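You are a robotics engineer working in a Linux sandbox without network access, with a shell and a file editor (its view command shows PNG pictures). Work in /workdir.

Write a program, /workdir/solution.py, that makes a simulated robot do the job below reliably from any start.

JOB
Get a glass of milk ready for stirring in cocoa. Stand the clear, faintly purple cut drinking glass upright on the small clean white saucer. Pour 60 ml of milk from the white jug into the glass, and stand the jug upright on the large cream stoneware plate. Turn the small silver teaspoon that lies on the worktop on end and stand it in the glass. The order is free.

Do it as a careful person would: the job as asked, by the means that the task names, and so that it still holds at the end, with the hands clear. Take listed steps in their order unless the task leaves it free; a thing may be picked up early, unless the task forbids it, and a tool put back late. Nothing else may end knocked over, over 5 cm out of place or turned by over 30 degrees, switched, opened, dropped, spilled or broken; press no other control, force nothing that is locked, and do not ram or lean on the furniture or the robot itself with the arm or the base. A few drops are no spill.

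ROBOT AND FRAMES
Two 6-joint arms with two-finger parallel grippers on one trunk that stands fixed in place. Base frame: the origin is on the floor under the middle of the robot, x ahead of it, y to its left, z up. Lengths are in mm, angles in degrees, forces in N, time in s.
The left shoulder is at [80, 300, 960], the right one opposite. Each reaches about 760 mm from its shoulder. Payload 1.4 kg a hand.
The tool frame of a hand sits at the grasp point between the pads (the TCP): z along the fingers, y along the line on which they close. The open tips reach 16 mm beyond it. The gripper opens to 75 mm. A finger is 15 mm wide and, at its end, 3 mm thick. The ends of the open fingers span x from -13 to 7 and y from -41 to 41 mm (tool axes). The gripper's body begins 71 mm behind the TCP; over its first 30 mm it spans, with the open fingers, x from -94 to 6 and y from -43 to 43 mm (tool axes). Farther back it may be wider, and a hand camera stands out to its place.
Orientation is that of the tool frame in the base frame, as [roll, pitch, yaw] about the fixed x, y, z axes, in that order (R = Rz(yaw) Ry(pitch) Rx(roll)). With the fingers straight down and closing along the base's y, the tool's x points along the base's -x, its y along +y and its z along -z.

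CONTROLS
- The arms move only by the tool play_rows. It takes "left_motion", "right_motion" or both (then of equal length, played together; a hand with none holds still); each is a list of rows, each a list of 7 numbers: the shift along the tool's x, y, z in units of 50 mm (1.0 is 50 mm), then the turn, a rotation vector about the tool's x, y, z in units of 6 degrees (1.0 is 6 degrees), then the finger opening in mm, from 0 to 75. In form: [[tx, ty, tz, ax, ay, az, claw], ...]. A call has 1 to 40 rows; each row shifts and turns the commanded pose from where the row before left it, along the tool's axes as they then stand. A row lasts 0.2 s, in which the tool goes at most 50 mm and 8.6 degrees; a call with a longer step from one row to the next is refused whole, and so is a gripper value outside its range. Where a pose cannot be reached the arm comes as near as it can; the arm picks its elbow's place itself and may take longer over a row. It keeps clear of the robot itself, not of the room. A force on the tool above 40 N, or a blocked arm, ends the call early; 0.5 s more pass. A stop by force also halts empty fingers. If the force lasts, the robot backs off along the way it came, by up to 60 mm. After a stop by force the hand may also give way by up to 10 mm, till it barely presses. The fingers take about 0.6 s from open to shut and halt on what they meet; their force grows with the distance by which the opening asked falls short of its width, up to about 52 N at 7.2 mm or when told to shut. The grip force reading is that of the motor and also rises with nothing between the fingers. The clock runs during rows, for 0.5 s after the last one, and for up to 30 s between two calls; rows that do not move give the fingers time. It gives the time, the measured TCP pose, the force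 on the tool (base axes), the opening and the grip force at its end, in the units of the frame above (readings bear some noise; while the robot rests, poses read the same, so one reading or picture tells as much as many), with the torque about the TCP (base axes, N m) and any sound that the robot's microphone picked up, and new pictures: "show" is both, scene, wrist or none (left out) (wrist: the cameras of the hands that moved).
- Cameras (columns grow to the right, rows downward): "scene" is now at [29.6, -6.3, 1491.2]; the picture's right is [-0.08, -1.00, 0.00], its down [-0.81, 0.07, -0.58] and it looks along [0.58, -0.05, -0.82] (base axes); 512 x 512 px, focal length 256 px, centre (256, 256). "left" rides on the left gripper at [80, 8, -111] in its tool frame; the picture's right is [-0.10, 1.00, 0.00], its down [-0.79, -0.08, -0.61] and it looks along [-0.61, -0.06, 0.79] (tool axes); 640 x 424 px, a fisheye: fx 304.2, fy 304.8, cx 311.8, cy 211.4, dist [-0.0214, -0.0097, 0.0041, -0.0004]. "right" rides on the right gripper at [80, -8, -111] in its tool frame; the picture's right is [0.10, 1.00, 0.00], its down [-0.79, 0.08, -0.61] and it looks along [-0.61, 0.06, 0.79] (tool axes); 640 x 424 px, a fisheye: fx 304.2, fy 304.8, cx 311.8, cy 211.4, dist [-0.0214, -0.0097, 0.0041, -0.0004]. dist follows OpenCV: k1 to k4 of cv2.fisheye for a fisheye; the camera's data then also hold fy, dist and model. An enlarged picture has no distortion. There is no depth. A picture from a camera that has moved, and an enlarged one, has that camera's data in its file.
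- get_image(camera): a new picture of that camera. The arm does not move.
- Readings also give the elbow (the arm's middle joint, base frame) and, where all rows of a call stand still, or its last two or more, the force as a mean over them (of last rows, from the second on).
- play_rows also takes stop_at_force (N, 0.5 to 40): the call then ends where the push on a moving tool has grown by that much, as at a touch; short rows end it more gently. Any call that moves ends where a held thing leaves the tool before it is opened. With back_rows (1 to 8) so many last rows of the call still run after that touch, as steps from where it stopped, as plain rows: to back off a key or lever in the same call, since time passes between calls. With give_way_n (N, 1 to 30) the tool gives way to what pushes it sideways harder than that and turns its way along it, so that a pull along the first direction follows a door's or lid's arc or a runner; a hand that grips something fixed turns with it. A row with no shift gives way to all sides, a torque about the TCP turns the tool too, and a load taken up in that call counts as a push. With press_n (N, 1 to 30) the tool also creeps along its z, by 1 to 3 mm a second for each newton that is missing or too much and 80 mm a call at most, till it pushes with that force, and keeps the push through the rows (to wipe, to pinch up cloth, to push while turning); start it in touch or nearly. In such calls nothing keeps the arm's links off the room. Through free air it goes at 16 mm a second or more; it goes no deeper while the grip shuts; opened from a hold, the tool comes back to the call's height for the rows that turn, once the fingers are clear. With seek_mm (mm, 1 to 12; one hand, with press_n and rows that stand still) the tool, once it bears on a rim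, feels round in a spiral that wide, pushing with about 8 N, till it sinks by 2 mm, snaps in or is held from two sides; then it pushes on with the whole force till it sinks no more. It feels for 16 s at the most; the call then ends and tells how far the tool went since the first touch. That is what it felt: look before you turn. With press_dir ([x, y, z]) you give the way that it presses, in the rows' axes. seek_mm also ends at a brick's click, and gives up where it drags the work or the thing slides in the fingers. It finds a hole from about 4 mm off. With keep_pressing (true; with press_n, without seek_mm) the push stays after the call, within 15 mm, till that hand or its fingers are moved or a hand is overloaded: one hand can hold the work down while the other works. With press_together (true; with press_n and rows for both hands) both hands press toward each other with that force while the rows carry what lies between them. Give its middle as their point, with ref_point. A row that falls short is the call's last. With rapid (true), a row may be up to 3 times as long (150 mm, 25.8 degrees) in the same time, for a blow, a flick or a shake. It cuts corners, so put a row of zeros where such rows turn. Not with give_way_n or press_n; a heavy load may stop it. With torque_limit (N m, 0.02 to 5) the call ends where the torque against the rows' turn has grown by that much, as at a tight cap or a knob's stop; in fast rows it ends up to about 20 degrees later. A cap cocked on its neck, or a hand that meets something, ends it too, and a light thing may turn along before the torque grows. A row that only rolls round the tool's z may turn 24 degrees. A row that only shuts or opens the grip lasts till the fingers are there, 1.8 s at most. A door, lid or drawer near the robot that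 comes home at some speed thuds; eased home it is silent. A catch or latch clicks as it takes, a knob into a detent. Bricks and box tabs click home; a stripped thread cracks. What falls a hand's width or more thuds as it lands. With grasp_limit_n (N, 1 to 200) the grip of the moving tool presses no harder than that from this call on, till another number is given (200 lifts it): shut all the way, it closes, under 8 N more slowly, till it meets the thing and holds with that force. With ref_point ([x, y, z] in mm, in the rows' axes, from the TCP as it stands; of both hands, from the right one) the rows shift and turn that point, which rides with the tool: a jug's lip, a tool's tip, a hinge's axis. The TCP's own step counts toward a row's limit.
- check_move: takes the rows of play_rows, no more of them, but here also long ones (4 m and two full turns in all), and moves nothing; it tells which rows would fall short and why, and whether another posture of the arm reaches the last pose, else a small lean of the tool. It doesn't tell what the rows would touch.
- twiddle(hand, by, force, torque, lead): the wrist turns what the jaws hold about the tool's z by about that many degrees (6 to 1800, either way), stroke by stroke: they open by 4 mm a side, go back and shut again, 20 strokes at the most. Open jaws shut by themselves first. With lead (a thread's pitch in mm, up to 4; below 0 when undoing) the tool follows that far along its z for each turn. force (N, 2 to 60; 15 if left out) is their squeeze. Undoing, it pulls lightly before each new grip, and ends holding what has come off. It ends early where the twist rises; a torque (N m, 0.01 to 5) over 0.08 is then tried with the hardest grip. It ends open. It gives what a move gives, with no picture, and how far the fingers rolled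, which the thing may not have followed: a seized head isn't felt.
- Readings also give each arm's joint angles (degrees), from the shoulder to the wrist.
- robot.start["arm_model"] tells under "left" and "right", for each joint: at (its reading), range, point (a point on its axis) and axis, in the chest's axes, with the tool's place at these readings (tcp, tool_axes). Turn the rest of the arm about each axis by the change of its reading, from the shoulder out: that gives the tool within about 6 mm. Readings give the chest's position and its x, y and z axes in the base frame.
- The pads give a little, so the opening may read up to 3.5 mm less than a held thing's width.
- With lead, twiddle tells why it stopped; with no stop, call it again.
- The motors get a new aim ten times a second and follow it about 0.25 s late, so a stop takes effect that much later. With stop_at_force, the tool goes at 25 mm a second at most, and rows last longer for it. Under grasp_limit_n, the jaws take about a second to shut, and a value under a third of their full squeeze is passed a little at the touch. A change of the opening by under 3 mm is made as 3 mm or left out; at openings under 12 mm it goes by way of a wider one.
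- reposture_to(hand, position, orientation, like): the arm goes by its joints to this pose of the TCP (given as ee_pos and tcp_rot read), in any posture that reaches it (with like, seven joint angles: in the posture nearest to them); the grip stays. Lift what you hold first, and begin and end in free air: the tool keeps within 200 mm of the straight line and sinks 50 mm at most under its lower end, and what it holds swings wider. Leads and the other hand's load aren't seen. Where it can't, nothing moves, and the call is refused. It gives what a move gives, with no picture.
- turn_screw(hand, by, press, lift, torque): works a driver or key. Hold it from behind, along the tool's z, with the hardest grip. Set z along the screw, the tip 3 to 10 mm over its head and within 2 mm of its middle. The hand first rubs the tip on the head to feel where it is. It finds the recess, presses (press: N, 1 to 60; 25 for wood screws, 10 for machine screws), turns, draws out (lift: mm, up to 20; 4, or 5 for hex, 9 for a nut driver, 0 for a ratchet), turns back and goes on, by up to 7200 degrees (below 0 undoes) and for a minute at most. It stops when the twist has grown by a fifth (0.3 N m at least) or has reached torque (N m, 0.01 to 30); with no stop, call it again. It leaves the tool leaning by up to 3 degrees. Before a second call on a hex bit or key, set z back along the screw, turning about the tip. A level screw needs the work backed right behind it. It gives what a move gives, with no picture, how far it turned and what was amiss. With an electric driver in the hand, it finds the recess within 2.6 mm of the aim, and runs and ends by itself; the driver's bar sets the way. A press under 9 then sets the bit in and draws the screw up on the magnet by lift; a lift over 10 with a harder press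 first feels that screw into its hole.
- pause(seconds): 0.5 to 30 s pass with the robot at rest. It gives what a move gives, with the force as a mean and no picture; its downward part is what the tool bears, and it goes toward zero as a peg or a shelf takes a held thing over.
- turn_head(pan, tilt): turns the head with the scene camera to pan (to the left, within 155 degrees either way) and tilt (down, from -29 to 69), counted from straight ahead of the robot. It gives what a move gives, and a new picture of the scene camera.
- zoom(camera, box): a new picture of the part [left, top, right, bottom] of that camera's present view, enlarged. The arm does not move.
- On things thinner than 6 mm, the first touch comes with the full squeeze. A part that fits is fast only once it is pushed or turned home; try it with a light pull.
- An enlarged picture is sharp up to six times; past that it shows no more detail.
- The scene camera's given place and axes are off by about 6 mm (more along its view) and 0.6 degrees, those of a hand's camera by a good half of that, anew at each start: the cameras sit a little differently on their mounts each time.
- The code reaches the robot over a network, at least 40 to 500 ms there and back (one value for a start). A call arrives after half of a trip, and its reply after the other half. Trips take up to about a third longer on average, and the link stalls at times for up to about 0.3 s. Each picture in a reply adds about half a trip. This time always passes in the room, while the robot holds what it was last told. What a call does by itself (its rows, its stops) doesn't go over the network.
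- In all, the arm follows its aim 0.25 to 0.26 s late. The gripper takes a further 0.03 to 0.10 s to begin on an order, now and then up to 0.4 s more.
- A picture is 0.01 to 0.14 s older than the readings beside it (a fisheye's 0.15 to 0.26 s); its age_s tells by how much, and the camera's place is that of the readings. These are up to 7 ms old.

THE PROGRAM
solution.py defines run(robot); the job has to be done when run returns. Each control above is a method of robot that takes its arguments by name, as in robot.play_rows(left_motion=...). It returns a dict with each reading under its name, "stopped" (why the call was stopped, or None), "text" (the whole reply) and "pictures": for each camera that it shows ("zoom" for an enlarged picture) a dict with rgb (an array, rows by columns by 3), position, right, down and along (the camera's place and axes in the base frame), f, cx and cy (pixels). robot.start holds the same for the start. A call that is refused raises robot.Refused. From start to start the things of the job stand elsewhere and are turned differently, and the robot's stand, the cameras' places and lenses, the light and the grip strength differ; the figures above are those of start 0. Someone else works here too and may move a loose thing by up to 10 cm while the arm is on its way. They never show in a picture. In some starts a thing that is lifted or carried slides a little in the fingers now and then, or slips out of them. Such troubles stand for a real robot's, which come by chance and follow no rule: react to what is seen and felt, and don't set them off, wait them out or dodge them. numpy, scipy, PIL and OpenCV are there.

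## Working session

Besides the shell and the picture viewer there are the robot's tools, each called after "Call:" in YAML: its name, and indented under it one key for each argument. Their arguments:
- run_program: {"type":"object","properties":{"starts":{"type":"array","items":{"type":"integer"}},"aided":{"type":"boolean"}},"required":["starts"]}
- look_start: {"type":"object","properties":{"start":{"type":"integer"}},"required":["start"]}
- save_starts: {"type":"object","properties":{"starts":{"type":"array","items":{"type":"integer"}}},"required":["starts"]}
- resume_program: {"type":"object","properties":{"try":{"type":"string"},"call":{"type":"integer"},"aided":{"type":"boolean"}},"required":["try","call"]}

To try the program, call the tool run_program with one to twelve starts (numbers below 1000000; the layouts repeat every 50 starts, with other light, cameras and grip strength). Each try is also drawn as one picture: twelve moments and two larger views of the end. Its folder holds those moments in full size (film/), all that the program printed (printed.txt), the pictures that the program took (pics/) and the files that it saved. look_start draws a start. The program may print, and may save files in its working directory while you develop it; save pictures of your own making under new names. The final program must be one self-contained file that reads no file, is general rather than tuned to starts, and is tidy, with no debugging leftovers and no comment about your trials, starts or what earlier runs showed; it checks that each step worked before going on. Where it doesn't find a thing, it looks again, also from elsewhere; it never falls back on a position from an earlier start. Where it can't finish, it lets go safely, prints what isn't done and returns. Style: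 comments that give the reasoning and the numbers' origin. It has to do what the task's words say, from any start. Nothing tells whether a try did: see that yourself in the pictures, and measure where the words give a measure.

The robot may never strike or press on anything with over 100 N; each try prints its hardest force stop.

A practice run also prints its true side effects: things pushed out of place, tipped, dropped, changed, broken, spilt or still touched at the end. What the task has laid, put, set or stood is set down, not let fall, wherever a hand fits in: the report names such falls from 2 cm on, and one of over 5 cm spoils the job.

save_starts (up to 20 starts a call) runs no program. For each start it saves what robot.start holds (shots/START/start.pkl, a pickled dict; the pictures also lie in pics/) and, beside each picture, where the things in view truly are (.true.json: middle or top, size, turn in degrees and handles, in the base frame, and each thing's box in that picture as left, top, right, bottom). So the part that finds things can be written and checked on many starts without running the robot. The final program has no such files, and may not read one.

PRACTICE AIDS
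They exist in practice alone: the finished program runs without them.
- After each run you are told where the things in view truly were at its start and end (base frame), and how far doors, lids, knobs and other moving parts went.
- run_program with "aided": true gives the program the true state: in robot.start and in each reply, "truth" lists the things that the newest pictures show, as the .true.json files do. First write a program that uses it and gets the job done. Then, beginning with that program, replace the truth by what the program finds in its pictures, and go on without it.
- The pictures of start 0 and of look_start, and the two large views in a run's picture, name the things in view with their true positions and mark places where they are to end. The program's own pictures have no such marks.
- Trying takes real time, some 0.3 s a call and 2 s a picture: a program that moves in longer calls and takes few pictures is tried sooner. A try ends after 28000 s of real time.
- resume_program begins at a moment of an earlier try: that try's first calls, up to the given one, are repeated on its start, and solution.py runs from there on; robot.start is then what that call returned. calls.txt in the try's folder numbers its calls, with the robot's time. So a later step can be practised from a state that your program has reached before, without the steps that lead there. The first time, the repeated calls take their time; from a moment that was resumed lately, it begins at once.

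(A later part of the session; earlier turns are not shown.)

```bash
cd /workdir; cat src/h_job.py
```

```text
# ------------------------------------------------------------------------------------------------
# The job
# ------------------------------------------------------------------------------------------------

# Parked, the hands are out of the scene camera's view of the worktop.
PARK = {"left": pose(aim(45, 55), [330, 560, 1120]), "right": pose(aim(-30, 55), [330, -470, 1120])}

# Poses of the left hand (x, y, z, azimuth, pitch, roll), mirrored for the right one. They lie above
# all that stands on the front of a worktop. Those for the calibration turn every wrist joint widely.
CALIBRATION_POSES = [(360, 360, 1110, -20, 50, 0), (470, 370, 1110, -50, 45, 20), (560, 310, 1100, 5, 35, 0),
                     (540, 190, 1105, -35, 40, -65), (450, 140, 1100, -40, 45, 0), (400, 150, 1100, 10, 60, 0),
                     (400, 220, 1100, 15, 55, 75), (380, 280, 1100, -25, 58, -75), (470, 260, 1080, -5, 62, 0),
                     (480, 300, 1130, 15, 35, -40)]
LOOKOUTS = [(330, 330, 1100, 0, 68, 0), (340, 170, 1100, -30, 68, 0), (480, 240, 1100, -20, 55, 0)]

# The least score of a true fit; the likeliest wrong places score well under these.
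SURE = {"glass": 0.38, "jug": 0.45, "spoon": 0.22, "saucer": 0.5, "plate": 0.5}
SURELY_OUTSIDE = 0.33                       # the same for a spoon that was seen in the glass


def mirrored(hand, x, y, z, azimuth, pitch, roll):
    return pose(aim(azimuth * SIDE[hand], pitch, roll * SIDE[hand]), [x, y * SIDE[hand], z])


def box_around(place, reach, height):
    return lattice((-reach, reach), (-reach, reach), (0, height)).reshape(-1, 3) + place


class Job:
    """Looks, takes the next step that the worktop's state calls for, parks the hands, and looks again."""

    def __init__(self, robot):
        self.robot = robot
        self.body = Body(robot)
        self.arms = self.body.arms
        self.room = Room()
        self.plan = Planner(self.arms, self.room)
        self.held = None                    # the move that brings the held thing back to where it stood
        self.snug = (0.0, 0.0)              # the openings between which it has not slid
        self.near = {}                      # for a hand among the things: how to open, how far to back out
        self.milk = 0.0                     # ml, as last measured
        self.dry_pours = 0                  # that ended with the jug tipped fully and milk still missing
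        self.calibrated = False
        self.view = None                    # of the last survey
        self.spoon_taken = False            # toward the glass, since that survey
        self.refuted = []                   # frames in which a close look did not find the thing

    # Getting ready ------------------------------------------------------------------------------

    def unfold(self):
        """The hands may hang before the worktop's edge: they rise there, and only then go out."""
        self.body.play({hand: straight(arm.goal, moved(arm.goal, UP * max(0, 1000 - arm.goal[2, 3])), 30)
                        for hand, arm in self.arms.items()})
        self.body.play({hand: arm.by_joints(arm.goal, tool_at(
            arm.base, [joints_for(arm.base, arm.goal)[0], -10, 85, 75, 0, 0])) for hand, arm in self.arms.items()})
        for hand in SIDE:
            self.body.resync(hand)
        self.body.head_picture = self.robot.turn_head(pan=0, tilt=48)["pictures"]["scene"]

    def both_to(self, poses, **options):
        """Both hands, high over the worktop, to these poses; they rest there for a sharp picture."""
        self.body.play({hand: arm.by_joints(arm.goal, poses[hand]) + [poses[hand]] * 3
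                        for hand, arm in self.arms.items()}, **options)

    def calibrate(self):
        self.both_to(PARK)
        head_view = self.whole_view(1000, 1120, 720)
        shots = []
        for numbers in CALIBRATION_POSES:
            self.both_to({hand: mirrored(hand, *numbers) for hand in SIDE}, show="wrist")
            reply = self.body.reply
            shots += [(hand, reply, details(self.body.hand_view(hand, reply["pictures"][hand]), 450))
                      for hand in SIDE]
        self.both_to(PARK)
        calibrate(self.body, head_view, shots)
        self.calibrated = True

    # Looking ------------------------------------------------------------------------------------

    def whole_view(self, x=860, z=1010, focal=660):
        """The scene camera's view of the worktop as far as x and z, at nearly a pixel a millimetre."""
        return self.body.head_view([(NEAR[0], y, TOP) for y in (-600, 560)] + [(x, 0, z)], focal)

    def find(self, name, finder, low=NEAR, high=FAR):
        """Search a view for a thing between two corners; note and return its frame, or None."""
        fits = finder.search(low, high, TOP, 24 if name == "spoon" else 6)
        if name in self.room.things:        # where it is expected, a poorer fit will do
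            score, frame = finder.refine(self.room.things[name], range(0, 360, 6))
            fits.append((score + 0.2 * SURE[name], frame))
        fits = [(score - 0.06 * count_like(frame, self.refuted), frame) for score, frame in fits
                if frame[0, 3] > self.room.edge]
        score, frame = max(fits, key=lambda fit: fit[0], default=(0.0, np.eye(4)))
        NOTE('find', name, score, frame)
        if score < (SURELY_OUTSIDE if name == "spoon" and self.room.spoon_in_glass else SURE[name]):
            return None
        self.room.things[name] = frame
        return frame

    def set_on_support(self, name, finder):
        """One picture does not tell near from high: slide a thing along its ray to what it stands on."""
        frame = self.room.things[name]
        ray = finder.view.eye - frame[:3, 3]
        rise = self.room.support(frame[:3, 3]) - frame[2, 3]
        if abs(rise) > 1:
            self.room.things[name] = finder.refine(moved(frame, ray * rise / ray[2]))[1]

    def survey(self):
        """Find all things and the clutter. Each thing that is found is left out for the next ones."""
        room, view = self.room, self.whole_view()
        middle = np.array([550, 0, TOP])
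        finders, missing, before = {}, [], dict(room.things)
        for name in ("glass", "jug", "plate", "saucer"):
            finders[name] = Finder(view, name, middle)
            if self.find(name, finders[name]) is None:
                missing.append(name)
                room.things.pop(name, None)
            else:
                room.hide(view, name)
        for name, dish in DISH_FOR.items():
            if name in missing:
                continue
            # A thing on a dish's rim may tip it up. The dish is looked for again once that is lifted.
            if dish in missing and dish in before and apart(room.place(name), before[dish][:3, 3]) < DISHES[dish][0] + 30:
                room.things[dish] = before[dish]
                missing.remove(dish)
            self.set_on_support(name, finders[name])
        if "plate" in room.things:
            room.edge = front_edge(view, min(room.place(name)[0] - room.bulk(name)[0, 4] / 2
                                             for name in room.things if name != "spoon"))
        if self.spoon_taken and "glass" in room.things:
            room.spoon_in_glass = mouth_changed(self.view, view, room.place("glass"))
        self.view, self.spoon_taken = view, False
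        front = [room.edge + 15, -400], [room.edge + 330, FAR[1]]
        if self.find("spoon", Finder(view, "spoon", middle), *front) is not None:
            room.spoon_in_glass = False
            room.hide(view, "spoon")
        else:
            room.things.pop("spoon", None)
            missing += ["spoon"] * (not room.spoon_in_glass)
        room.set_clutter(find_clutter(view, room.edge))
        for name in missing:
            if not self.look_around(name) and name != "spoon":      # without it, the rest can be done
                raise Trouble(f"the {name} is not to be seen")

    def look_around(self, name):
        """Search for a thing with the hands' cameras; tell whether it was found."""
        for numbers in LOOKOUTS:
            self.both_to({hand: mirrored(hand, *numbers) for hand in SIDE}, show="wrist")
            for hand in SIDE:
                view = self.body.hand_view(hand, self.body.reply["pictures"][hand])
                for other in set(self.room.things) - set(DISHES):
                    self.room.hide(view, other)
                middle = view.eye + 230 * level(numbers[3] * SIDE[hand])
                finder = Finder(view, name, np.r_[middle[:2], TOP])
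                if self.find(name, finder, middle[:2] - (150, 220), middle[:2] + 220) is not None:
                    if name not in DISHES:
                        self.set_on_support(name, finder)
                    self.both_to(PARK)
                    return True
        self.both_to(PARK)
        return False

    def confirm(self, name, view):
        """Whether a thing is still where it was seen: no place within 11 cm may fit clearly better.

        The view then corrects its place across the line of sight; along it, a picture tells little.
        """
        frame, place = self.room.things[name], self.room.place(name)
        for other in {"glass", "jug"} & set(self.room.things) - {name}:
            if name in DISHES or apart(self.room.place(other), view.eye) < apart(place, view.eye):
                self.room.hide(view, other)
        finder, yaws = Finder(view, name, place), range(-6, 7, 3)
        sight = unit(view.eye - place - UP * BULK[name][0][3] / 2)
        fits = [finder.refine(pose(frame[:3, :3], other), yaws, sight)
                for other in [place, *finder.candidates(place - 110, place + 110, place[2], 4)]]
        score, found = max([fit for fit in fits if gap(fit[1], frame)[0] < 14] + fits[:1], key=lambda fit: fit[0])
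        rival = max(fit[0] for fit in fits)
        NOTE('confirm', name, score, found, view=view, was=frame, rival=rival)
        if score < max(rival - 0.1, 0.2):
            return False
        shift = found[:3, 3] - place
        rotation = (found if name == "spoon" else frame)[:3, :3]        # the jug's yaw shows best from above
        self.room.things[name] = pose(rotation, place + (shift - sight * (shift @ sight)) * [1, 1, 0])
        return True

    def look_closely(self, hand, name):
        if not self.confirm(name, self.body.hand_view(hand)):
            self.refuted.append(self.room.things[name])
            raise Trouble(f"the {name} is not where it was seen")

    def stayed(self, name):
        """Whether the scene camera sees a thing at its known place; if not, it finds the new one."""
        place = self.room.place(name)
        view = self.body.head_view(box_around(place, self.room.bulk(name)[0, 4] + 15, BULK[name][0][3]), 720)
        if self.confirm(name, view):
            return True
        view = self.whole_view()
        if self.held:
            self.room.hide(view, self.held.name)
        if self.find(name, Finder(view, name, place)) is None:
            raise Trouble(f"the {name} is not where it was seen")
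        return False

    # Handling -----------------------------------------------------------------------------------

    def go(self, hand, end, mm=20.0, rest=0):
        """Straight to a pose, mm a row."""
        self.body.play({hand: straight(self.arms[hand].goal, end, mm) + [end] * rest})

    def travel(self, hand, end, held=None):
        depth, way = self.plan.free_way(hand, end, held)
        if depth > 10 and end is not PARK[hand]:
            raise Trouble(f"the {hand} hand has no free way")
        self.body.play({hand: way + [end]})

    def set_fingers(self, hand, opening, **options):
        self.arms[hand].opening = opening
        self.body.play({hand: [self.arms[hand].goal] * 2}, **options)

    def weight(self, name):
        gained = {"glass": self.milk / 100 + 0.2 * self.room.spoon_in_glass, "jug": -self.milk / 100}
        return HANDLING[name].weight + gained.get(name, 0.0)

    def holds(self, move):
        low, high = HANDLING[move.name].widths
        return self.arms[move.hand].opening == 0 and low < self.body.width(move.hand) < high

    def has_slid(self):
        return not self.snug[0] < self.body.width(self.held.hand) < self.snug[1]

    def check_hold(self):
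        if not self.holds(self.held):
            raise Trouble(f"the {self.held.name} is not in the fingers")
        if self.has_slid():
            raise Trouble(f"the {self.held.name} has slid in the fingers")

    def approach(self, move):
        """Look at the thing from close by, and once more just before the fingers reach it."""
        hand, name, handling = move.hand, move.name, HANDLING[move.name]
        self.arms[hand].opening = handling.opening
        stops = stops_before(name, move.grip)
        self.travel(hand, self.room.things[name] @ stops[0])
        self.look_closely(hand, name)
        for stop in stops[1:]:
            self.go(hand, self.room.things[name] @ stop, rest=1)
            self.near[hand] = handling.opening, handling.approach / 2
            self.look_closely(hand, name)
        tool = self.room.things[name] @ move.grip
        self.near[hand] = handling.opening, handling.approach
        self.go(hand, backed(tool, 0.4 * handling.approach), 15)
        self.body.settle(hand, 1.5)
        off = apply(inverse(self.arms[hand].goal), self.body.tool(hand)[:3, 3])
        if abs(off[1]) > 4 or np.linalg.norm(off) > 9:
            raise Trouble(f"the {hand} hand does not get to the {name}")
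        # The soft arm turns 10 mm too deep into some 2 N, which keeps the fingertips on the worktop.
        self.go(hand, moved(tool, -10 * UP) if name == "spoon" else tool, 0.1 * handling.approach)
        if name != "spoon":
            self.body.settle(hand, 2.5, 1)
        NOTE('at grip', name, hand, self.body.tool(hand), tool)

    def take(self, move):
        """Grip a thing; return the move with the grip as it has turned out."""
        hand, name, arm, handling = move.hand, move.name, self.arms[move.hand], HANDLING[move.name]
        self.plan.failed.append(self.room.things[name] @ move.grip)
        self.approach(move)
        self.set_fingers(hand, 0, grasp_limit_n=handling.squeeze)
        if not self.holds(move):
            raise Trouble(f"the {name} is not in the fingers")
        self.plan.failed.pop()
        # Glass and jug taper, so a slide changes the opening: by 0.7 mm for 5 to 9 mm, and by twice
        # as much on the jug's shoulder. Their slope may also lift the closing hand.
        slack = 9 if name == "spoon" else 1.4 if move.grip is POURING_GRIP else 0.7
        self.snug = (self.body.width(hand) - slack, self.body.width(hand) + slack)
        frame = self.room.things[name]
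        if name != "spoon":
            move = move._replace(grip=moved(move.grip, UP * (self.body.tool(hand) - frame @ move.grip)[2, 3]))
        NOTE('gripped', self.body.width(hand), move.grip[2, 3].round())
        self.held = move._replace(target=frame)
        arm.load, arm.load_at = self.weight(name), apply(inverse(move.grip), handling.balance)
        return move

    def carry(self, move):
        """Bring the held thing to just above its target, feeling every 8 cm that it hangs right."""
        hand, name, slid = move.hand, move.name, self.has_slid()
        planned = self.plan.carry_way(move, -5, 25 * slid)
        if not planned:
            raise Trouble(f"there is no way to carry the {name}")
        way = planned[1]
        legs = [way[first:first + 5] for first in range(1, len(way), 5)]
        for leg in [straight(self.arms[hand].goal, way[0], 6) + way[:1], *legs]:
            self.body.play({hand: leg})
            self.room.things[name] = leg[-1] @ inverse(move.grip)
            NOTE('leg', self.body.width(hand), (self.body.tool(hand) - leg[-1])[:3, 3])
            self.body.settle(hand, 9, 1)
            if not slid:
                self.check_hold()
        self.body.settle(hand, 2)

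    def set_down(self, move):
        """Lower the held thing, leave its weight to what it stands on, let go and back out."""
        hand, arm, tool = move.hand, self.arms[move.hand], move.target @ move.grip
        self.go(hand, moved(tool, UP), 5)
        arm.load = 0.0
        self.go(hand, moved(tool, -2 * UP), rest=1)
        NOTE('at set', move.name, hand, self.body.tool(hand), tool)
        self.room.things[move.name] = move.target
        self.let_go(hand)

    def let_go(self, hand):
        opening, distance = self.near[hand]
        self.held, self.arms[hand].load = None, 0.0
        self.set_fingers(hand, opening)
        del self.near[hand]
        self.go(hand, backed(self.arms[hand].goal, distance), 12)

    def deliver(self, move):
        """Carry the held thing to its target; over a dish, set it down only once that is seen to be there."""
        dish = move.target[2, 3] > TOP and DISH_FOR[move.name]
        for _ in range(3):
            self.carry(move)
            if not dish:
                return self.set_down(move)
            seen = self.room.place(dish)
            if self.stayed(dish):
                return self.set_down(move._replace(target=moved(move.target, (self.room.place(dish) - seen) * [1, 1, 0])))
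            move = self.onto_dish()
        raise Trouble(f"the {dish} does not stay in its place")

    def onto_dish(self):
        """A move of the held thing onto its dish."""
        _, hand, name, grip, _ = self.held
        move = self.plan.move(name, [(0, hand, grip)], self.plan.dish_spots(name))
        if not move:
            raise Trouble(f"the {DISH_FOR[name]} is out of reach")
        return move

    def park(self):
        for hand, arm in self.arms.items():
            if gap(arm.goal, PARK[hand])[0] > 20:
                self.travel(hand, PARK[hand])
                self.body.resync(hand)

    def put_away(self, attempt):
        """Set the held thing down on a safe spot; if that has failed twice, right where it is."""
        move, arm = self.held, self.arms[self.held.hand]
        here = arm.goal @ inverse(move.grip)
        if move.name == "spoon":
            if gap(here, move.target)[0] > 30:          # first out of the glass, should it hang in it
                self.go(move.hand, moved(arm.goal, UP * np.interp(arm.goal[2, 3], [1000, 1020, 1160], [20, 140, 0])))
                self.travel(move.hand, moved(move.target @ move.grip, 45 * UP), self.plan.spoon_parts(move.grip))
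            self.spoon_taken = False
        elif attempt < 2:
            self.room.things[move.name] = here
            move = self.plan.resting_place(move)
            if apart(here[:3, 3], move.target[:3, 3]) > 3:
                self.carry(move)
        else:
            place = [*here[:2, 3], self.room.support(here[:3, 3])]
            move = move._replace(target=pose(rz(azimuth_of(here[:3, 1]) - 90), place))
        self.set_down(move)

    def recover(self):
        """After a trouble: put down what is still held, get the hands clear, and tell if that worked."""
        for attempt in range(5):
            try:
                if self.held and self.holds(self.held) and attempt < 4:
                    self.put_away(attempt)
                for hand in list(self.near):
                    self.let_go(hand)
                self.park()
                return True
            except (Trouble, self.robot.Refused) as trouble:
                print("Trouble:", trouble)
        return False

    # The steps ----------------------------------------------------------------------------------

    def shift(self, move):
        self.deliver(self.take(move))

    def stand_spoon(self, move):
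        hand, arm = move.hand, self.arms[move.hand]
        self.take(move)
        self.spoon_taken = True
        self.go(hand, backed(arm.goal, 50), 8)
        for _ in range(3):
            self.check_hold()
            self.travel(hand, moved(move.target @ move.grip, UP * SPOON_ABOVE), self.plan.spoon_parts(move.grip))
            self.body.settle(hand)
            if self.stayed("glass"):
                break
            move = self.plan.spoon_to_glass([(0, hand, move.grip)])
            if not move:
                raise Trouble("the glass is out of reach")
        self.check_hold()
        self.go(hand, moved(move.target @ move.grip, UP * 15), 12)
        self.body.settle(hand, 2, 1)
        self.go(hand, move.target @ move.grip, 5)
        self.held, arm.load = None, 0.0
        self.room.spoon_in_glass = True
        del self.room.things["spoon"], self.near[hand]
        self.set_fingers(hand, 32)
        self.go(hand, moved(backed(arm.goal, 75), UP * 20), 12)

    def pour(self, pouring, move):
        self.arms["left"].opening = OPEN
        self.travel("left", pouring.watch)
        self.body.settle("left")
        move = self.take(move)
        if not self.stayed("glass"):
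            raise Trouble("the glass has been moved")
        self.carry(move)
        if not self.stayed("glass"):
            raise Trouble("the glass has been moved")
        self.fill(pouring.azimuth)
        self.deliver(self.onto_dish())

    def gauge(self):
        """A function that measures the milk with the left camera, from where that now is."""
        glass = self.room.place("glass")
        pixels = self.body.hand_view("left").pixels(box_around(glass, 34, 45))
        half = np.ptp(pixels, axis=0).max() / 2
        box = [round(value) for value in (*(pixels.mean(0) - half), *(pixels.mean(0) + half))]

        def measure():
            picture = self.robot.zoom(camera="left", box=box)["pictures"]["zoom"]
            wall = unrolled_wall(self.body.hand_view("left", picture), glass)
            NOTE('wall', self.jug_tilt(), wall, self.body.width('right'))
            self.milk = read_milk(wall)
            NOTE('milk', '%.1f' % self.milk)
        return measure

    def jug_tilt(self):
        return math.degrees(math.acos(min(1.0, (self.arms["right"].goal @ inverse(self.held.grip))[2, 2])))

    def tip(self, azimuth, tilt, step):
        """Tip the jug about its lip to this tilt, by step degrees a row."""
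        tilts = np.linspace(self.jug_tilt(), tilt, int(abs(tilt - self.jug_tilt()) / step) + 2)[1:]
        self.body.play({"right": [tipped_jug(self.room.place("glass"), azimuth, each) @ self.held.grip
                                  for each in tilts]})

    def fill(self, azimuth):
        """Tip the jug a little at a time, each time by less than the missing milk calls for.

        What runs out at a tilt is what the jug cannot hold there, so the flow ends by itself.
        """
        measure, reached = self.gauge(), 44.0
        measure()
        while self.milk < MILK - 3 and reached < MOST_TILT:
            try:
                for tilt in (20, 40):
                    self.tip(azimuth, tilt, 3)
                    self.body.settle("right", 3)
                    self.check_hold()
                self.tip(azimuth, reached, 3)
                while self.milk < MILK + RIPPLES - 1 and reached < MOST_TILT:
                    self.check_hold()
                    reached += np.clip(0.75 * (MILK + RIPPLES - self.milk) / ML_PER_DEGREE, 0.5, 4)
                    self.tip(azimuth, min(reached, MOST_TILT), 1.5)
                    self.robot.pause(seconds=2.5)
                    measure()
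            finally:
                self.arms["right"].load = self.weight("jug")
                self.tip(azimuth, 0, 4)
            measure()
        self.dry_pours += self.milk < MILK - 3

    def stands_on_dish(self, name):
        """Whether the thing's foot is wholly on the flat of its dish."""
        dish, within = DISH_FOR[name], {"glass": 14, "jug": 70}[name]
        return {name, dish} <= set(self.room.things) and apart(self.room.place(name), self.room.place(dish)) < within

    def undone(self):
        """What is left of the job, as far as it was seen."""
        parts = {"the glass is not on the saucer": self.stands_on_dish("glass"),
                 f"the glass holds {self.milk:.0f} ml of milk": self.milk > MILK - 5,
                 "the jug is not on the plate": self.stands_on_dish("jug"),
                 "the spoon is not in the glass": self.room.spoon_in_glass}
        return [part for part, done in parts.items() if not done]

    def toward_milk(self):
        """Pour, or make ready for it: the jug has to be turned right, and the glass near and free."""
        plan = self.plan
        easy = plan.pouring_grip_cost(self.room.things["jug"]) < EASY_GRIP
        if move := not easy and plan.turn_jug():
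            return self.shift(move)
        if pour := plan.pour():
            return self.pour(*pour)
        if move := plan.glass_for_pouring() or easy and plan.turn_jug() or plan.spoon_aside():
            return self.shift(move)
        raise Trouble("there is no room for pouring")

    def step(self):
        """Do the next thing. The saucer may be too far back for pouring, so the glass goes there last."""
        plan = self.plan
        if self.milk <= MILK - 5 and self.dry_pours < 2:
            return self.toward_milk()
        if move := not self.stands_on_dish("jug") and plan.onto_dish("jug"):
            return self.shift(move)
        if "spoon" in self.room.things:
            if move := plan.spoon_to_glass(plan.picks("spoon", STANDING_GRIPS)):
                return self.stand_spoon(move)
            if move := plan.turn_spoon():
                return self.shift(move)
        if move := not self.stands_on_dish("glass") and plan.onto_dish("glass"):
            return self.shift(move)
        raise Trouble("no next step is within reach")


def run(robot):
    job = Job(robot)
    in_a_row = 0
    for _ in range(28):                     # a smooth job takes six to eight rounds
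        try:
            if not job.calibrated:
                job.unfold()
                job.calibrate()
            job.survey()
            if not job.undone():
                print(f"Done; the glass holds {job.milk:.0f} ml of milk.")
                return
            job.step()
            job.park()
            in_a_row = 0
        except (Trouble, robot.Refused) as trouble:
            print("Trouble:", trouble)
            NOTE("TROUBLE", str(trouble)[:90])
            in_a_row += 1
            if not job.recover() or in_a_row == 6:
                break
    print("Not done:", "; ".join(job.undone()))
```

```bash
cd /workdir; cat src/d_things.py src/e_room.py src/g_milk.py
```

```text
# ------------------------------------------------------------------------------------------------
# The things and how they look
# ------------------------------------------------------------------------------------------------
# Shapes were measured in side views. A thing's place is the middle of its foot; the spoon's lies
# under its bowl. Yaw points to the jug's spout, and along the spoon toward its bowl.

GLASS_WALL = np.array([(31.5, 0), (36.3, 6), (36.7, 12), (37.3, 30), (36.3, 50), (35.3, 70), (34, 90),
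                       (33, 100), (32.5, 110)])                                 # radius, height
GLASS_FLOOR, GLASS_HEIGHT = 8.0, 110.0
JUG_WALL = np.array([(27.5, 0), (31, 9), (34, 18), (36.8, 30), (37.4, 38), (36, 46), (33.3, 58), (30, 72),
                     (29, 85), (30.5, 100)])
JUG_LIP = np.array([37.0, 0.0, 100.0])
JUG_HANDLE = np.array([(-39, 0, 87.5), (-49, 0, 88.5), (-62.5, 0, 84), (-71, 0, 73.5), (-72.5, 0, 63),
                       (-67.5, 0, 50.5), (-57, 0, 38), (-47.5, 0, 31)])             # the tube's middle
SPOON_EDGE = np.array([(-118, 3.5, 2), (-112, 5.3, 2), (-95, 5, 3.5), (-70, 4, 8), (-45, 2.8, 12.5),
                       (-27, 2.8, 13), (-21, 6, 11), (-15, 11.5, 10), (-5, 14.3, 9), (5, 13.7, 8.5),
                       (14, 10, 8), (19, 5.5, 7.5), (21, 0, 7.5)])              # along, across, height
SAUCER_RADIUS, SAUCER_RIM, SAUCER_FLOOR = 64.5, 19.0, 6.0
PLATE_RADIUS, PLATE_RIM, PLATE_FLOOR = 139.5, 23.0, 8.0


def ring(radius, height, count):
    angles = np.linspace(0, 2 * np.pi, count, endpoint=False)
    return np.stack([radius * np.cos(angles), radius * np.sin(angles), np.full(count, float(height))], 1)


def along_curve(corners, count):
    """Evenly spread points of a polygon line, with its directions there."""
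    run = np.r_[0, np.cumsum(np.linalg.norm(np.diff(corners, axis=0), axis=1))]
    marks = np.linspace(0, run[-1], 2 * count + 1)
    points = np.stack([np.interp(marks, run, column) for column in corners.T], 1)
    return points[1::2], unit(points[2::2] - points[:-1:2])


def circle_edges(radius, height, count):
    points = ring(radius, height, count)
    return np.stack([points, unit(np.cross(UP, points))], 1)


def wall_edges(wall, eye, count):
    """Where rays from the eye graze a turned wall, and the directions of that outline."""
    points, slopes = along_curve(wall, count)
    radius, height, flare = points[:, 0], points[:, 1], slopes[:, 0] / slopes[:, 1]
    cosine = (radius - flare * (height - eye[2])) / max(math.hypot(eye[0], eye[1]), 1.0)
    edges = []
    for side in (1, -1):
        angle = math.atan2(eye[1], eye[0]) + side * np.arccos(np.clip(cosine, -1, 1))
        place = np.stack([radius * np.cos(angle), radius * np.sin(angle), height], 1)
        normal = np.stack([np.cos(angle), np.sin(angle), -flare], 1)
        edges.append(np.stack([place, unit(np.cross(normal, place - eye))], 1)[np.abs(cosine) < 1])
    return np.concatenate(edges)


def unhidden(edges, wall, eye):
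    """The edges that a turned solid does not hide from the eye."""
    points = edges[:, None, 0] + unit(eye - edges[:, None, 0]) * np.arange(4.0, 130, 6)[:, None]
    inside = np.hypot(points[..., 0], points[..., 1]) < np.interp(points[..., 2], wall[:, 1], wall[:, 0] - 1, 0, 0)
    return edges[~inside.any(1)]


def facing(wall, eye, heights, angles):
    """Points on the side of a turned wall that faces the eye."""
    return np.array([level(azimuth_of(eye) + angle) * np.interp(height, wall[:, 1], wall[:, 0]) + UP * height
                     for height in heights for angle in angles])


# A look holds, in the thing's own frame and for an eye in that frame: its edges (point and
# direction), points where the picture is plain, points where it is busy, and further edges that show
# only at some yaws. Without 'turned', it holds only what looks alike at any yaw.

Look = collections.namedtuple("Look", "edges plain busy further", defaults=(np.zeros((0, 3)), np.zeros((0, 2, 3))))


def glass_look(eye, turned):
    edges = [wall_edges(GLASS_WALL, eye, 20), circle_edges(30.3, GLASS_HEIGHT - 1, 32),
             unhidden(circle_edges(32.3, 1, 32), GLASS_WALL + [0.5, 0], eye)]
    beside = facing(GLASS_WALL + [12, 0], eye, range(0, 46, 15), (-90, 90))
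    before = facing(GLASS_WALL + [11, 0], eye, [0], range(-60, 61, 30))
    plain = np.concatenate([beside, before])
    # A low eye sees what stands far behind, not the worktop. Milk hides the cut pattern low down.
    return Look(np.concatenate(edges), plain[plain[:, 2] < 0.3 * eye[2] - 15],
                facing(GLASS_WALL, eye, range(45, 106, 10), range(-60, 61, 20)))


def jug_look(eye, turned):
    rim = circle_edges(28.3, 99, 32)
    wall = np.concatenate([wall_edges(JUG_WALL, eye, 22), unhidden(circle_edges(28.5, 1, 24), JUG_WALL, eye)])
    plain = facing(JUG_WALL, eye, range(30, 80, 12), range(-50, 51, 20))
    if not turned:
        return Look(np.concatenate([wall, rim]), plain)
    middle, directions = along_curve(JUG_HANDLE, 16)
    across = 4.7 * unit(np.cross(directions, middle - eye))
    handle = np.concatenate([np.stack([middle + side * across, directions], 1) for side in (1, -1)])
    spout = [np.stack(along_curve(np.array([(23, 19.5 * side, 99), (31, 10 * side, 99.5), (37, 2 * side, 100)]), 4), 1)
             for side in (1, -1)]
    return Look(np.concatenate([wall, rim[rim[:, 0, 0] < 23], *spout]),
                plain[plain[:, 0] > -1.3 * np.abs(plain[:, 1])],        # not under the handle or its shadow
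                further=unhidden(handle, JUG_WALL, eye))


def spoon_look(eye, turned):
    bowl = np.concatenate([ring(5, 7, 5), ring(11, 8, 9)])
    if not turned:
        return Look(circle_edges(16, 9, 24), ring(30, 0, 16), bowl)
    # The bowl counts double, as any straight edge passes for the handle.
    sides = [np.stack(along_curve(part * [1, side, 1], 21), 1)
             for part in (SPOON_EDGE[:6], SPOON_EDGE[5:]) for side in (1, -1)]
    around = [(along, side * (14 if along < -35 else 26), 0) for along in range(-120, 30, 12) for side in (1, -1)]
    return Look(np.concatenate(sides), np.array(around + [(-130, 0, 0), (32, 0, 0)], float), bowl)


def saucer_look(eye, turned):
    return Look(circle_edges(SAUCER_RADIUS, SAUCER_RIM, 64), ring(47, 14, 24))


def plate_look(eye, turned):
    return Look(circle_edges(PLATE_RADIUS, PLATE_RIM, 96), ring(118, 19, 32))


LOOKS = {"glass": glass_look, "jug": jug_look, "spoon": spoon_look, "saucer": saucer_look,
         "plate": plate_look}


def edge_field(rgb, blur):
    """For each pixel: its edge's direction (as a doubled angle, so without sign) and edginess, 0 to 1.

    Slopes are taken of the logarithm, which leaves brightness and colour cast out. A slope of
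    2.5 % a pixel, some three times the grain, counts half.
    """
    image = cv2.GaussianBlur(np.log(rgb.astype(np.float32) + 25), (0, 0), 0.7)
    dx, dy = (cv2.Sobel(image, -1, *order, scale=1 / 8) for order in ((1, 0), (0, 1)))
    tensor = np.stack([(dx * dx - dy * dy).mean(2), (2 * dx * dy).mean(2), (dx * dx + dy * dy).mean(2)], 2)
    tensor = cv2.GaussianBlur(tensor, (0, 0), blur)
    return tensor / (tensor[..., 2:] + 0.025 ** 2)


def relative_colours(view):
    """The logarithm of each pixel's colour over the view's usual one, which is the worktop's."""
    colours = cv2.GaussianBlur(np.log(view.rgb.astype(np.float32) + 25), (0, 0), 1.5)
    return colours - np.median(colours[view.clear > 0][::7], axis=0)


def tint(colours):
    return np.linalg.norm(colours - colours.mean(-1, keepdims=True), axis=-1)


class Finder:
    """Finds a thing in a view by laying its outline on the picture's edges."""

    def __init__(self, view, name, around):
        self.view, self.look, self.has_yaw = view, LOOKS[name], name in ("jug", "spoon")
        scale = np.clip(view.focal[0] / np.linalg.norm(around - view.eye), 0.7, 2.5)      # pixels a mm
        clear = cv2.erode(view.clear, np.ones((5, 5), np.uint8)).astype(np.float32)[..., None]
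        self.coarse, self.fine = (np.concatenate([edge_field(view.rgb, size) * clear, clear], 2)
                                  for size in (1.6 * scale, 0.5))
        self.fine[..., :2] = cv2.GaussianBlur(self.fine[..., :2].copy(), (0, 0), max(0.8, 0.8 * scale))

    def scores(self, field, frame, shifts, turned=True):
        """How well the thing fits the picture, up to about 1, at the frame moved by each shift."""
        outline, plain, busy, further = self.look(apply(inverse(frame), self.view.eye), turned)
        edges = np.concatenate([outline, further])
        points = apply(frame, np.concatenate([edges[:, 0], plain, busy]))
        count = len(edges)
        way = self.view.pixels(apply(frame, edges[:, 0] + edges[:, 1])) - self.view.pixels(points[:count])
        length, way = np.linalg.norm(way, axis=1), unit(way)        # an edge counts as long as it shows
        wanted = -length[:, None] * np.stack([way[:, 0] ** 2 - way[:, 1] ** 2, 2 * way[:, 0] * way[:, 1]], 1)
        values = sample(field, self.view.pixels(points + shifts[:, None]))
        fit, flat, rough = np.split(values, [count, count + len(plain)], axis=1)
        # What is out of sight does not count against a place, as long as 60 % of the outline shows.
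        # Further edges count by how much better they fit than chance, lest a yaw win by hiding them.
        main = np.arange(count) < len(outline)
        shown = np.maximum(fit[..., 3] @ (length * main), 0.6 * length @ main + 1e-9)
        score = ((fit[..., :2] * wanted).sum((1, 2)) - 0.2 * fit[..., 3] @ (length * ~main)) / shown
        if len(busy):
            score *= np.minimum(rough[..., 2].sum(1) / np.maximum(rough[..., 3].sum(1), 0.6 * len(busy)) / 0.7, 1)
        return score - 0.75 * np.maximum(flat[..., 2].sum(1) / (flat[..., 3].sum(1) + 1e-3) - 0.15, 0)

    def candidates(self, low, high, height, count):
        """The likeliest places between two corners, on a 4 mm grid, whatever the yaw."""
        shifts = grid(22, 4)
        places, scores = [], []
        for x, y in itertools.product(*(np.arange(low[k] + 22, high[k] + 22, 48) for k in (0, 1))):
            places.append(shifts + [x, y, height])
            scores.append(self.scores(self.coarse, pose(np.eye(3), [x, y, height]), shifts, False))
        places, scores = np.concatenate(places), np.concatenate(scores)
        found = []
        for _ in range(count):
            found.append(places[scores.argmax()])
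            scores[np.linalg.norm(places - found[-1], axis=1) < 14] = -9
        return found

    def refine(self, frame, yaws=(0,), normal=UP):
        """Score and frame of the best fit near a frame: turned by these yaws, shifted across the normal."""
        across = level(azimuth_of(normal) + 90)
        stages = [(self.coarse, 8, 2.0, yaws), (self.fine, 4, 1.0, np.arange(-6, 7, 2)),
                  (self.fine, 1.5, 0.3, np.arange(-2, 2.1, 0.5))]
        for field, reach, step, yaws in stages:
            shifts = grid(reach, step) @ np.array([across, np.cross(across, normal), normal])
            frames = [frame @ pose(rz(yaw), 0) for yaw in (yaws if self.has_yaw else [0])]
            scores = np.array([self.scores(field, each, shifts) for each in frames])
            best = np.unravel_index(scores.argmax(), scores.shape)
            frame = moved(frames[best[0]], shifts[best[1]])
        return float(scores.max()), frame

    def doubt(self, frame, colours):
        """What speaks against a fit. The job's things are all but grey, and their plain parts all alike."""
        edges, plain, *_ = self.look(apply(inverse(frame), self.view.eye), True)
        pixels = [self.view.pixels(apply(frame, points)) for points in (edges[:, 0], plain)]
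        outline, flat = (sample(colours, each)[sample(self.view.clear, each) > 0] for each in pixels)
        if not len(outline) or not len(flat):
            return 1.0
        unseen = 1 - min(len(outline) / len(edges), len(flat) / len(plain))
        return (2 * max(0.0, tint(outline).mean() - 0.12) + 0.3 * unseen
                + np.interp(flat.std(0).mean(), [0.12, 0.18], [0, 0.22]))

    def search(self, low, high, height, count):
        """The fits at the likeliest places between two corners."""
        fits = [self.refine(pose(np.eye(3), place), range(0, 360, 6))
                for place in self.candidates(low, high, height, count)]
        colours = relative_colours(self.view)
        return [(score - self.doubt(frame, colours), frame) for score, frame in fits]


def grid(reach, step):
    marks = np.arange(-reach, reach + step / 2, step)
    return np.array([(x, y, 0.0) for x in marks for y in marks])


# ------------------------------------------------------------------------------------------------
# The room: what stands where, and what is in the way
# ------------------------------------------------------------------------------------------------
# Everything is enclosed in upright discs. For a thing, in its own frame: x, y, bottom, top, radius.

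BULK = {"glass": [(0, 0, 0, GLASS_HEIGHT, 38)],
        "jug": [(0, 0, 0, 101, 38), (-50, 0, 25, 95, 13), (-67, 0, 38, 90, 11)],
        "spoon": [(0, 0, 0, 13, 21)] + [(x, 0, 0, 15, 11) for x in (-30, -50, -70, -90, -110)],
        "saucer": [(0, 0, 0, SAUCER_RIM, SAUCER_RADIUS)],
        "plate": [(0, 0, 0, PLATE_RIM, PLATE_RADIUS)]}
SPOON_IN_GLASS = (0, 0, 100, 145, 48)       # its handle may lean over the rim at any side
DISHES = {"saucer": (SAUCER_RADIUS, SAUCER_FLOOR), "plate": (PLATE_RADIUS, PLATE_FLOOR)}
NEAR, FAR = np.array([250.0, -620.0]), np.array([830.0, 620.0])     # corners of the arms' range


def lattice(xs, ys, zs):
    return np.stack(np.meshgrid(xs, ys, zs, indexing="ij"), 3).astype(float)


def front_edge(view, behind):
    """The x of the worktop's front edge, which lies before the given x.

    It is the first line across the whole worktop, coming from the back: the sheen on the edge's
    rounding, some 12 mm in. The median across leaves the things out.
    """
    xs = np.arange(behind, NEAR[0], -1.0)
    pixels = view.pixels(lattice(xs, np.arange(-400, 500, 4), [TOP])[:, :, 0])
    grey = sample(np.log(view.rgb.astype(np.float32).mean(2) + 10), pixels)
    lines = np.nonzero(np.abs(np.median(grey[3:] - grey[:-3], axis=1)) > 0.045)[0]
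    return (xs[lines[0]] if len(lines) else behind) - 12


def find_clutter(view, edge):
    """Discs (x, y, top, radius) around all that the view's clear part shows on the worktop.

    Bare worktop is of one hue, without sharp edges, and in one piece with its front strip. On any
    other spot something may stand, as high as the line of sight stays off bare worktop.
    """
    points = lattice(np.arange(edge + 30, FAR[0], 12), np.arange(-756, 757, 12), TOP + np.arange(0, 140, 5))
    pixels = view.pixels(points)
    strip = pixels[:6, 8:-20, 0]            # from the right end to the sink
    colours = relative_colours(view)
    colours -= np.median(sample(colours, strip[:, 27:]), axis=(0, 1))
    alike = (tint(colours) < 0.16) & (colours.mean(2) > -0.7)
    smooth = edge_field(view.rgb, 1.5)[..., 2] < 0.6
    pieces = cv2.connectedComponents(view.clear * (alike & smooth), connectivity=4)[1]
    votes = np.bincount(sample(pieces.astype(np.float32), np.round(strip)).astype(int).ravel())
    covered = view.clear * ~np.isin(pieces, np.nonzero(votes[1:] > 15)[0] + 1)
    covered = cv2.morphologyEx(covered, cv2.MORPH_OPEN, np.ones((7, 7), np.uint8))      # specks
    heights = 5.0 * np.cumprod(sample(covered, pixels), axis=2).sum(2)
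    return np.insert(points[:, :, 0] + UP * heights[..., None], 3, 8, axis=2)[heights > 0]


def mouth_changed(before, after, glass):
    """Whether two views from one place differ over the glass. A spoon changes 150 square mm and more."""
    pixels = after.pixels(glass + lattice(range(-60, 51), range(-50, 51), [GLASS_HEIGHT + 10]))
    change = sample(relative_colours(after) - relative_colours(before), pixels).mean(3)
    return int(np.sum(np.abs(change - np.median(change)) > 0.1)) > 40


class Room:
    def __init__(self):
        self.things = {}                    # name: frame; the spoon only while it lies about
        self.spoon_in_glass = False
        self.edge = NEAR[0]
        self.clutter = np.zeros((0, 4))

    def place(self, name):
        return self.things[name][:3, 3]

    @contextlib.contextmanager
    def supposing(self, name, frame):
        """For planning ahead: as if a thing stood in this frame."""
        stands, self.things[name] = self.things[name], frame
        yield
        self.things[name] = stands

    def support(self, place):
        """The height at which a glass, jug or spoon stands at this place."""
        for dish, (radius, floor) in DISHES.items():
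            if dish in self.things and apart(place, self.place(dish)) < radius - 15:
                return TOP + floor
        return TOP

    def bulk(self, name):
        return np.array(BULK[name] + [SPOON_IN_GLASS] * (name == "glass" and self.spoon_in_glass), float)

    def hide(self, view, name):
        """Leave a thing out of a view."""
        for x, y, bottom, top, radius in self.bulk(name):
            rings = np.concatenate([ring(radius + 6, height, 16) for height in (bottom - 3, top + 3)])
            view.hide(apply(self.things[name], rings + [x, y, 0]))

    def obstacles(self, *without):
        """Discs (x, y, top, radius) around everything; the worktop is one with a huge radius."""
        discs = [self.clutter] * ("clutter" not in without)
        discs += [[(self.edge + 1e6, 0, TOP, 1e6)]] * ("worktop" not in without)
        for name, frame in self.things.items():
            if name not in without:
                bulk = self.bulk(name)
                discs.append(np.column_stack([apply(frame, bulk[:, [0, 1, 3]]), bulk[:, 4]]))
        return np.concatenate(discs)

    def set_clutter(self, discs):
        """Its heights are upper bounds, which are plainly too high right beside a known thing."""
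        known = self.obstacles("clutter", "worktop")
        self.clutter = discs[(cdist(discs[:, :2], known[:, :2]) - known[:, 3]).min(1) > 24]


def needed_lift(discs, obstacles, margin):
    """How far moving discs (pose, disc; x, y, bottom, radius) have to rise to clear the obstacles.

    The margin, one number or one for each pose, is kept both beside and above them.
    """
    margin = np.broadcast_to(np.reshape(margin, (-1, 1)), discs.shape[:2]).ravel()
    flat = discs.reshape(-1, 4)
    reach = obstacles[:, 3:] + flat[:, 3].max() + margin.max()
    near = obstacles[((obstacles[:, :2] + reach > flat[:, :2].min(0))
                      & (obstacles[:, :2] - reach < flat[:, :2].max(0))).all(1)
                     & (obstacles[:, 2] + margin.max() > flat[:, 2].min())]
    beside = cdist(flat[:, :2], near[:, :2]) - near[:, 3] < (flat[:, 3] + margin)[:, None]
    tops = np.where(beside, near[:, 2], -np.inf).max(1, initial=-np.inf)
    return np.maximum(tops + margin - flat[:, 2], 0).reshape(discs.shape[:2]).max(1)


def discs_at(frames, parts):
    """The discs of parts (x, y, z, radius, depth of its bottom below z) that ride in these frames."""
    frames = np.asarray(frames)
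    places = parts[:, :3] @ frames[..., :3, :3].swapaxes(-1, -2) + frames[..., None, :3, 3]
    return np.concatenate([places - UP * parts[:, 4:], np.broadcast_to(parts[:, 3:4], (*places.shape[:-1], 1))], -1)


def hand_parts(opening):
    """Balls that enclose the fingers with their fins, the gripper's body, its camera and the wrist."""
    balls = [(80, 0, -111, 24), (40, 0, -120, 22), (-44, 0, -135, 42), (-44, 0, -190, 40)]
    for side in (1, -1):
        balls += [(x, side * (opening / 2 + out), z, radius) for x, out, z, radius
                  in ((-2, 2, 10, 7), (-3, 5, -9, 10), (-5, 10, -31, 15), (-6, 12, -55, 18),
                      (-20, 3, -22, 10), (-35, 5, -45, 14), (-60, 4, -62, 12))]
        balls += [(x, side * 22, -93, 27) for x in (-18, -70)]
    return np.array([(*ball, ball[3]) for ball in balls], float)


def arm_balls(arm, tools, opening):
    """Balls (x, y, z, radius) around the hand and the forearm at each of these poses."""
    parts, balls = hand_parts(opening), []
    for tool in tools:
        joints = chain(arm.base, joints_for(arm.base, tool))[0]
        balls += [np.column_stack([apply(tool, parts[:, :3]), parts[:, 3]]),
                  np.insert(np.linspace(joints[2], joints[3], 6), 3, 42, axis=1)]
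    return np.concatenate(balls)


# ------------------------------------------------------------------------------------------------
# Measuring the milk
# ------------------------------------------------------------------------------------------------
# Seen from the side, milk is an even light band that begins at the glass's floor; above it, the cut
# pattern makes the wall busy. Both ends are read from one picture, so the camera's pitch drops out.

MILK = 60.0                                 # ml
ML_PER_MM = 3.7                             # the glass is 68.6 mm wide inside
ML_PER_DEGREE = 4.5                         # the most that the jug gives for a degree of tilt
RIPPLES = 2.0                               # ml that it reads more right after a pour than at rest
BLURRED_ENDS = 0.7                          # mm that the band seems shorter than it is
WALL_HEIGHTS = np.arange(-4, 45, 0.1)


def unrolled_wall(view, glass):
    """The picture of the glass's near wall by height (rows) and angle (columns)."""
    toward = azimuth_of(view.eye - glass)
    ways = np.array([level(toward + angle) for angle in np.arange(-50, 50.1, 0.5)])
    points = glass + 35 * ways + UP * WALL_HEIGHTS[:, None, None]
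    return sample(view.rgb.astype(np.float32), view.pixels(points))


def read_milk(wall):
    """The millilitres that an unrolled wall shows; under about 25 it shows none."""
    light = cv2.GaussianBlur(np.log(wall.mean(2) + 10), (0, 0), 3, sigmaY=1.5)
    slope = np.percentile(np.abs(np.gradient(light, WALL_HEIGHTS, axis=0)), 70, axis=1)
    busy = slope > 0.04                     # a mm; ten times what the grain gives
    inside = GLASS_FLOOR + 6                # above the floor even if the heights are 4 mm off
    bottom = WALL_HEIGHTS[busy & (WALL_HEIGHTS < inside)].max(initial=0)
    top = WALL_HEIGHTS[busy & (WALL_HEIGHTS > inside)].min(initial=WALL_HEIGHTS[-1])
    if bottom < GLASS_FLOOR - 5 or busy[WALL_HEIGHTS > 32].mean() < 0.35:
        raise Trouble("the glass is not where the milk goes")
    return ML_PER_MM * (top - bottom + BLURRED_ENDS) if top - bottom > 4 else 0.0
```

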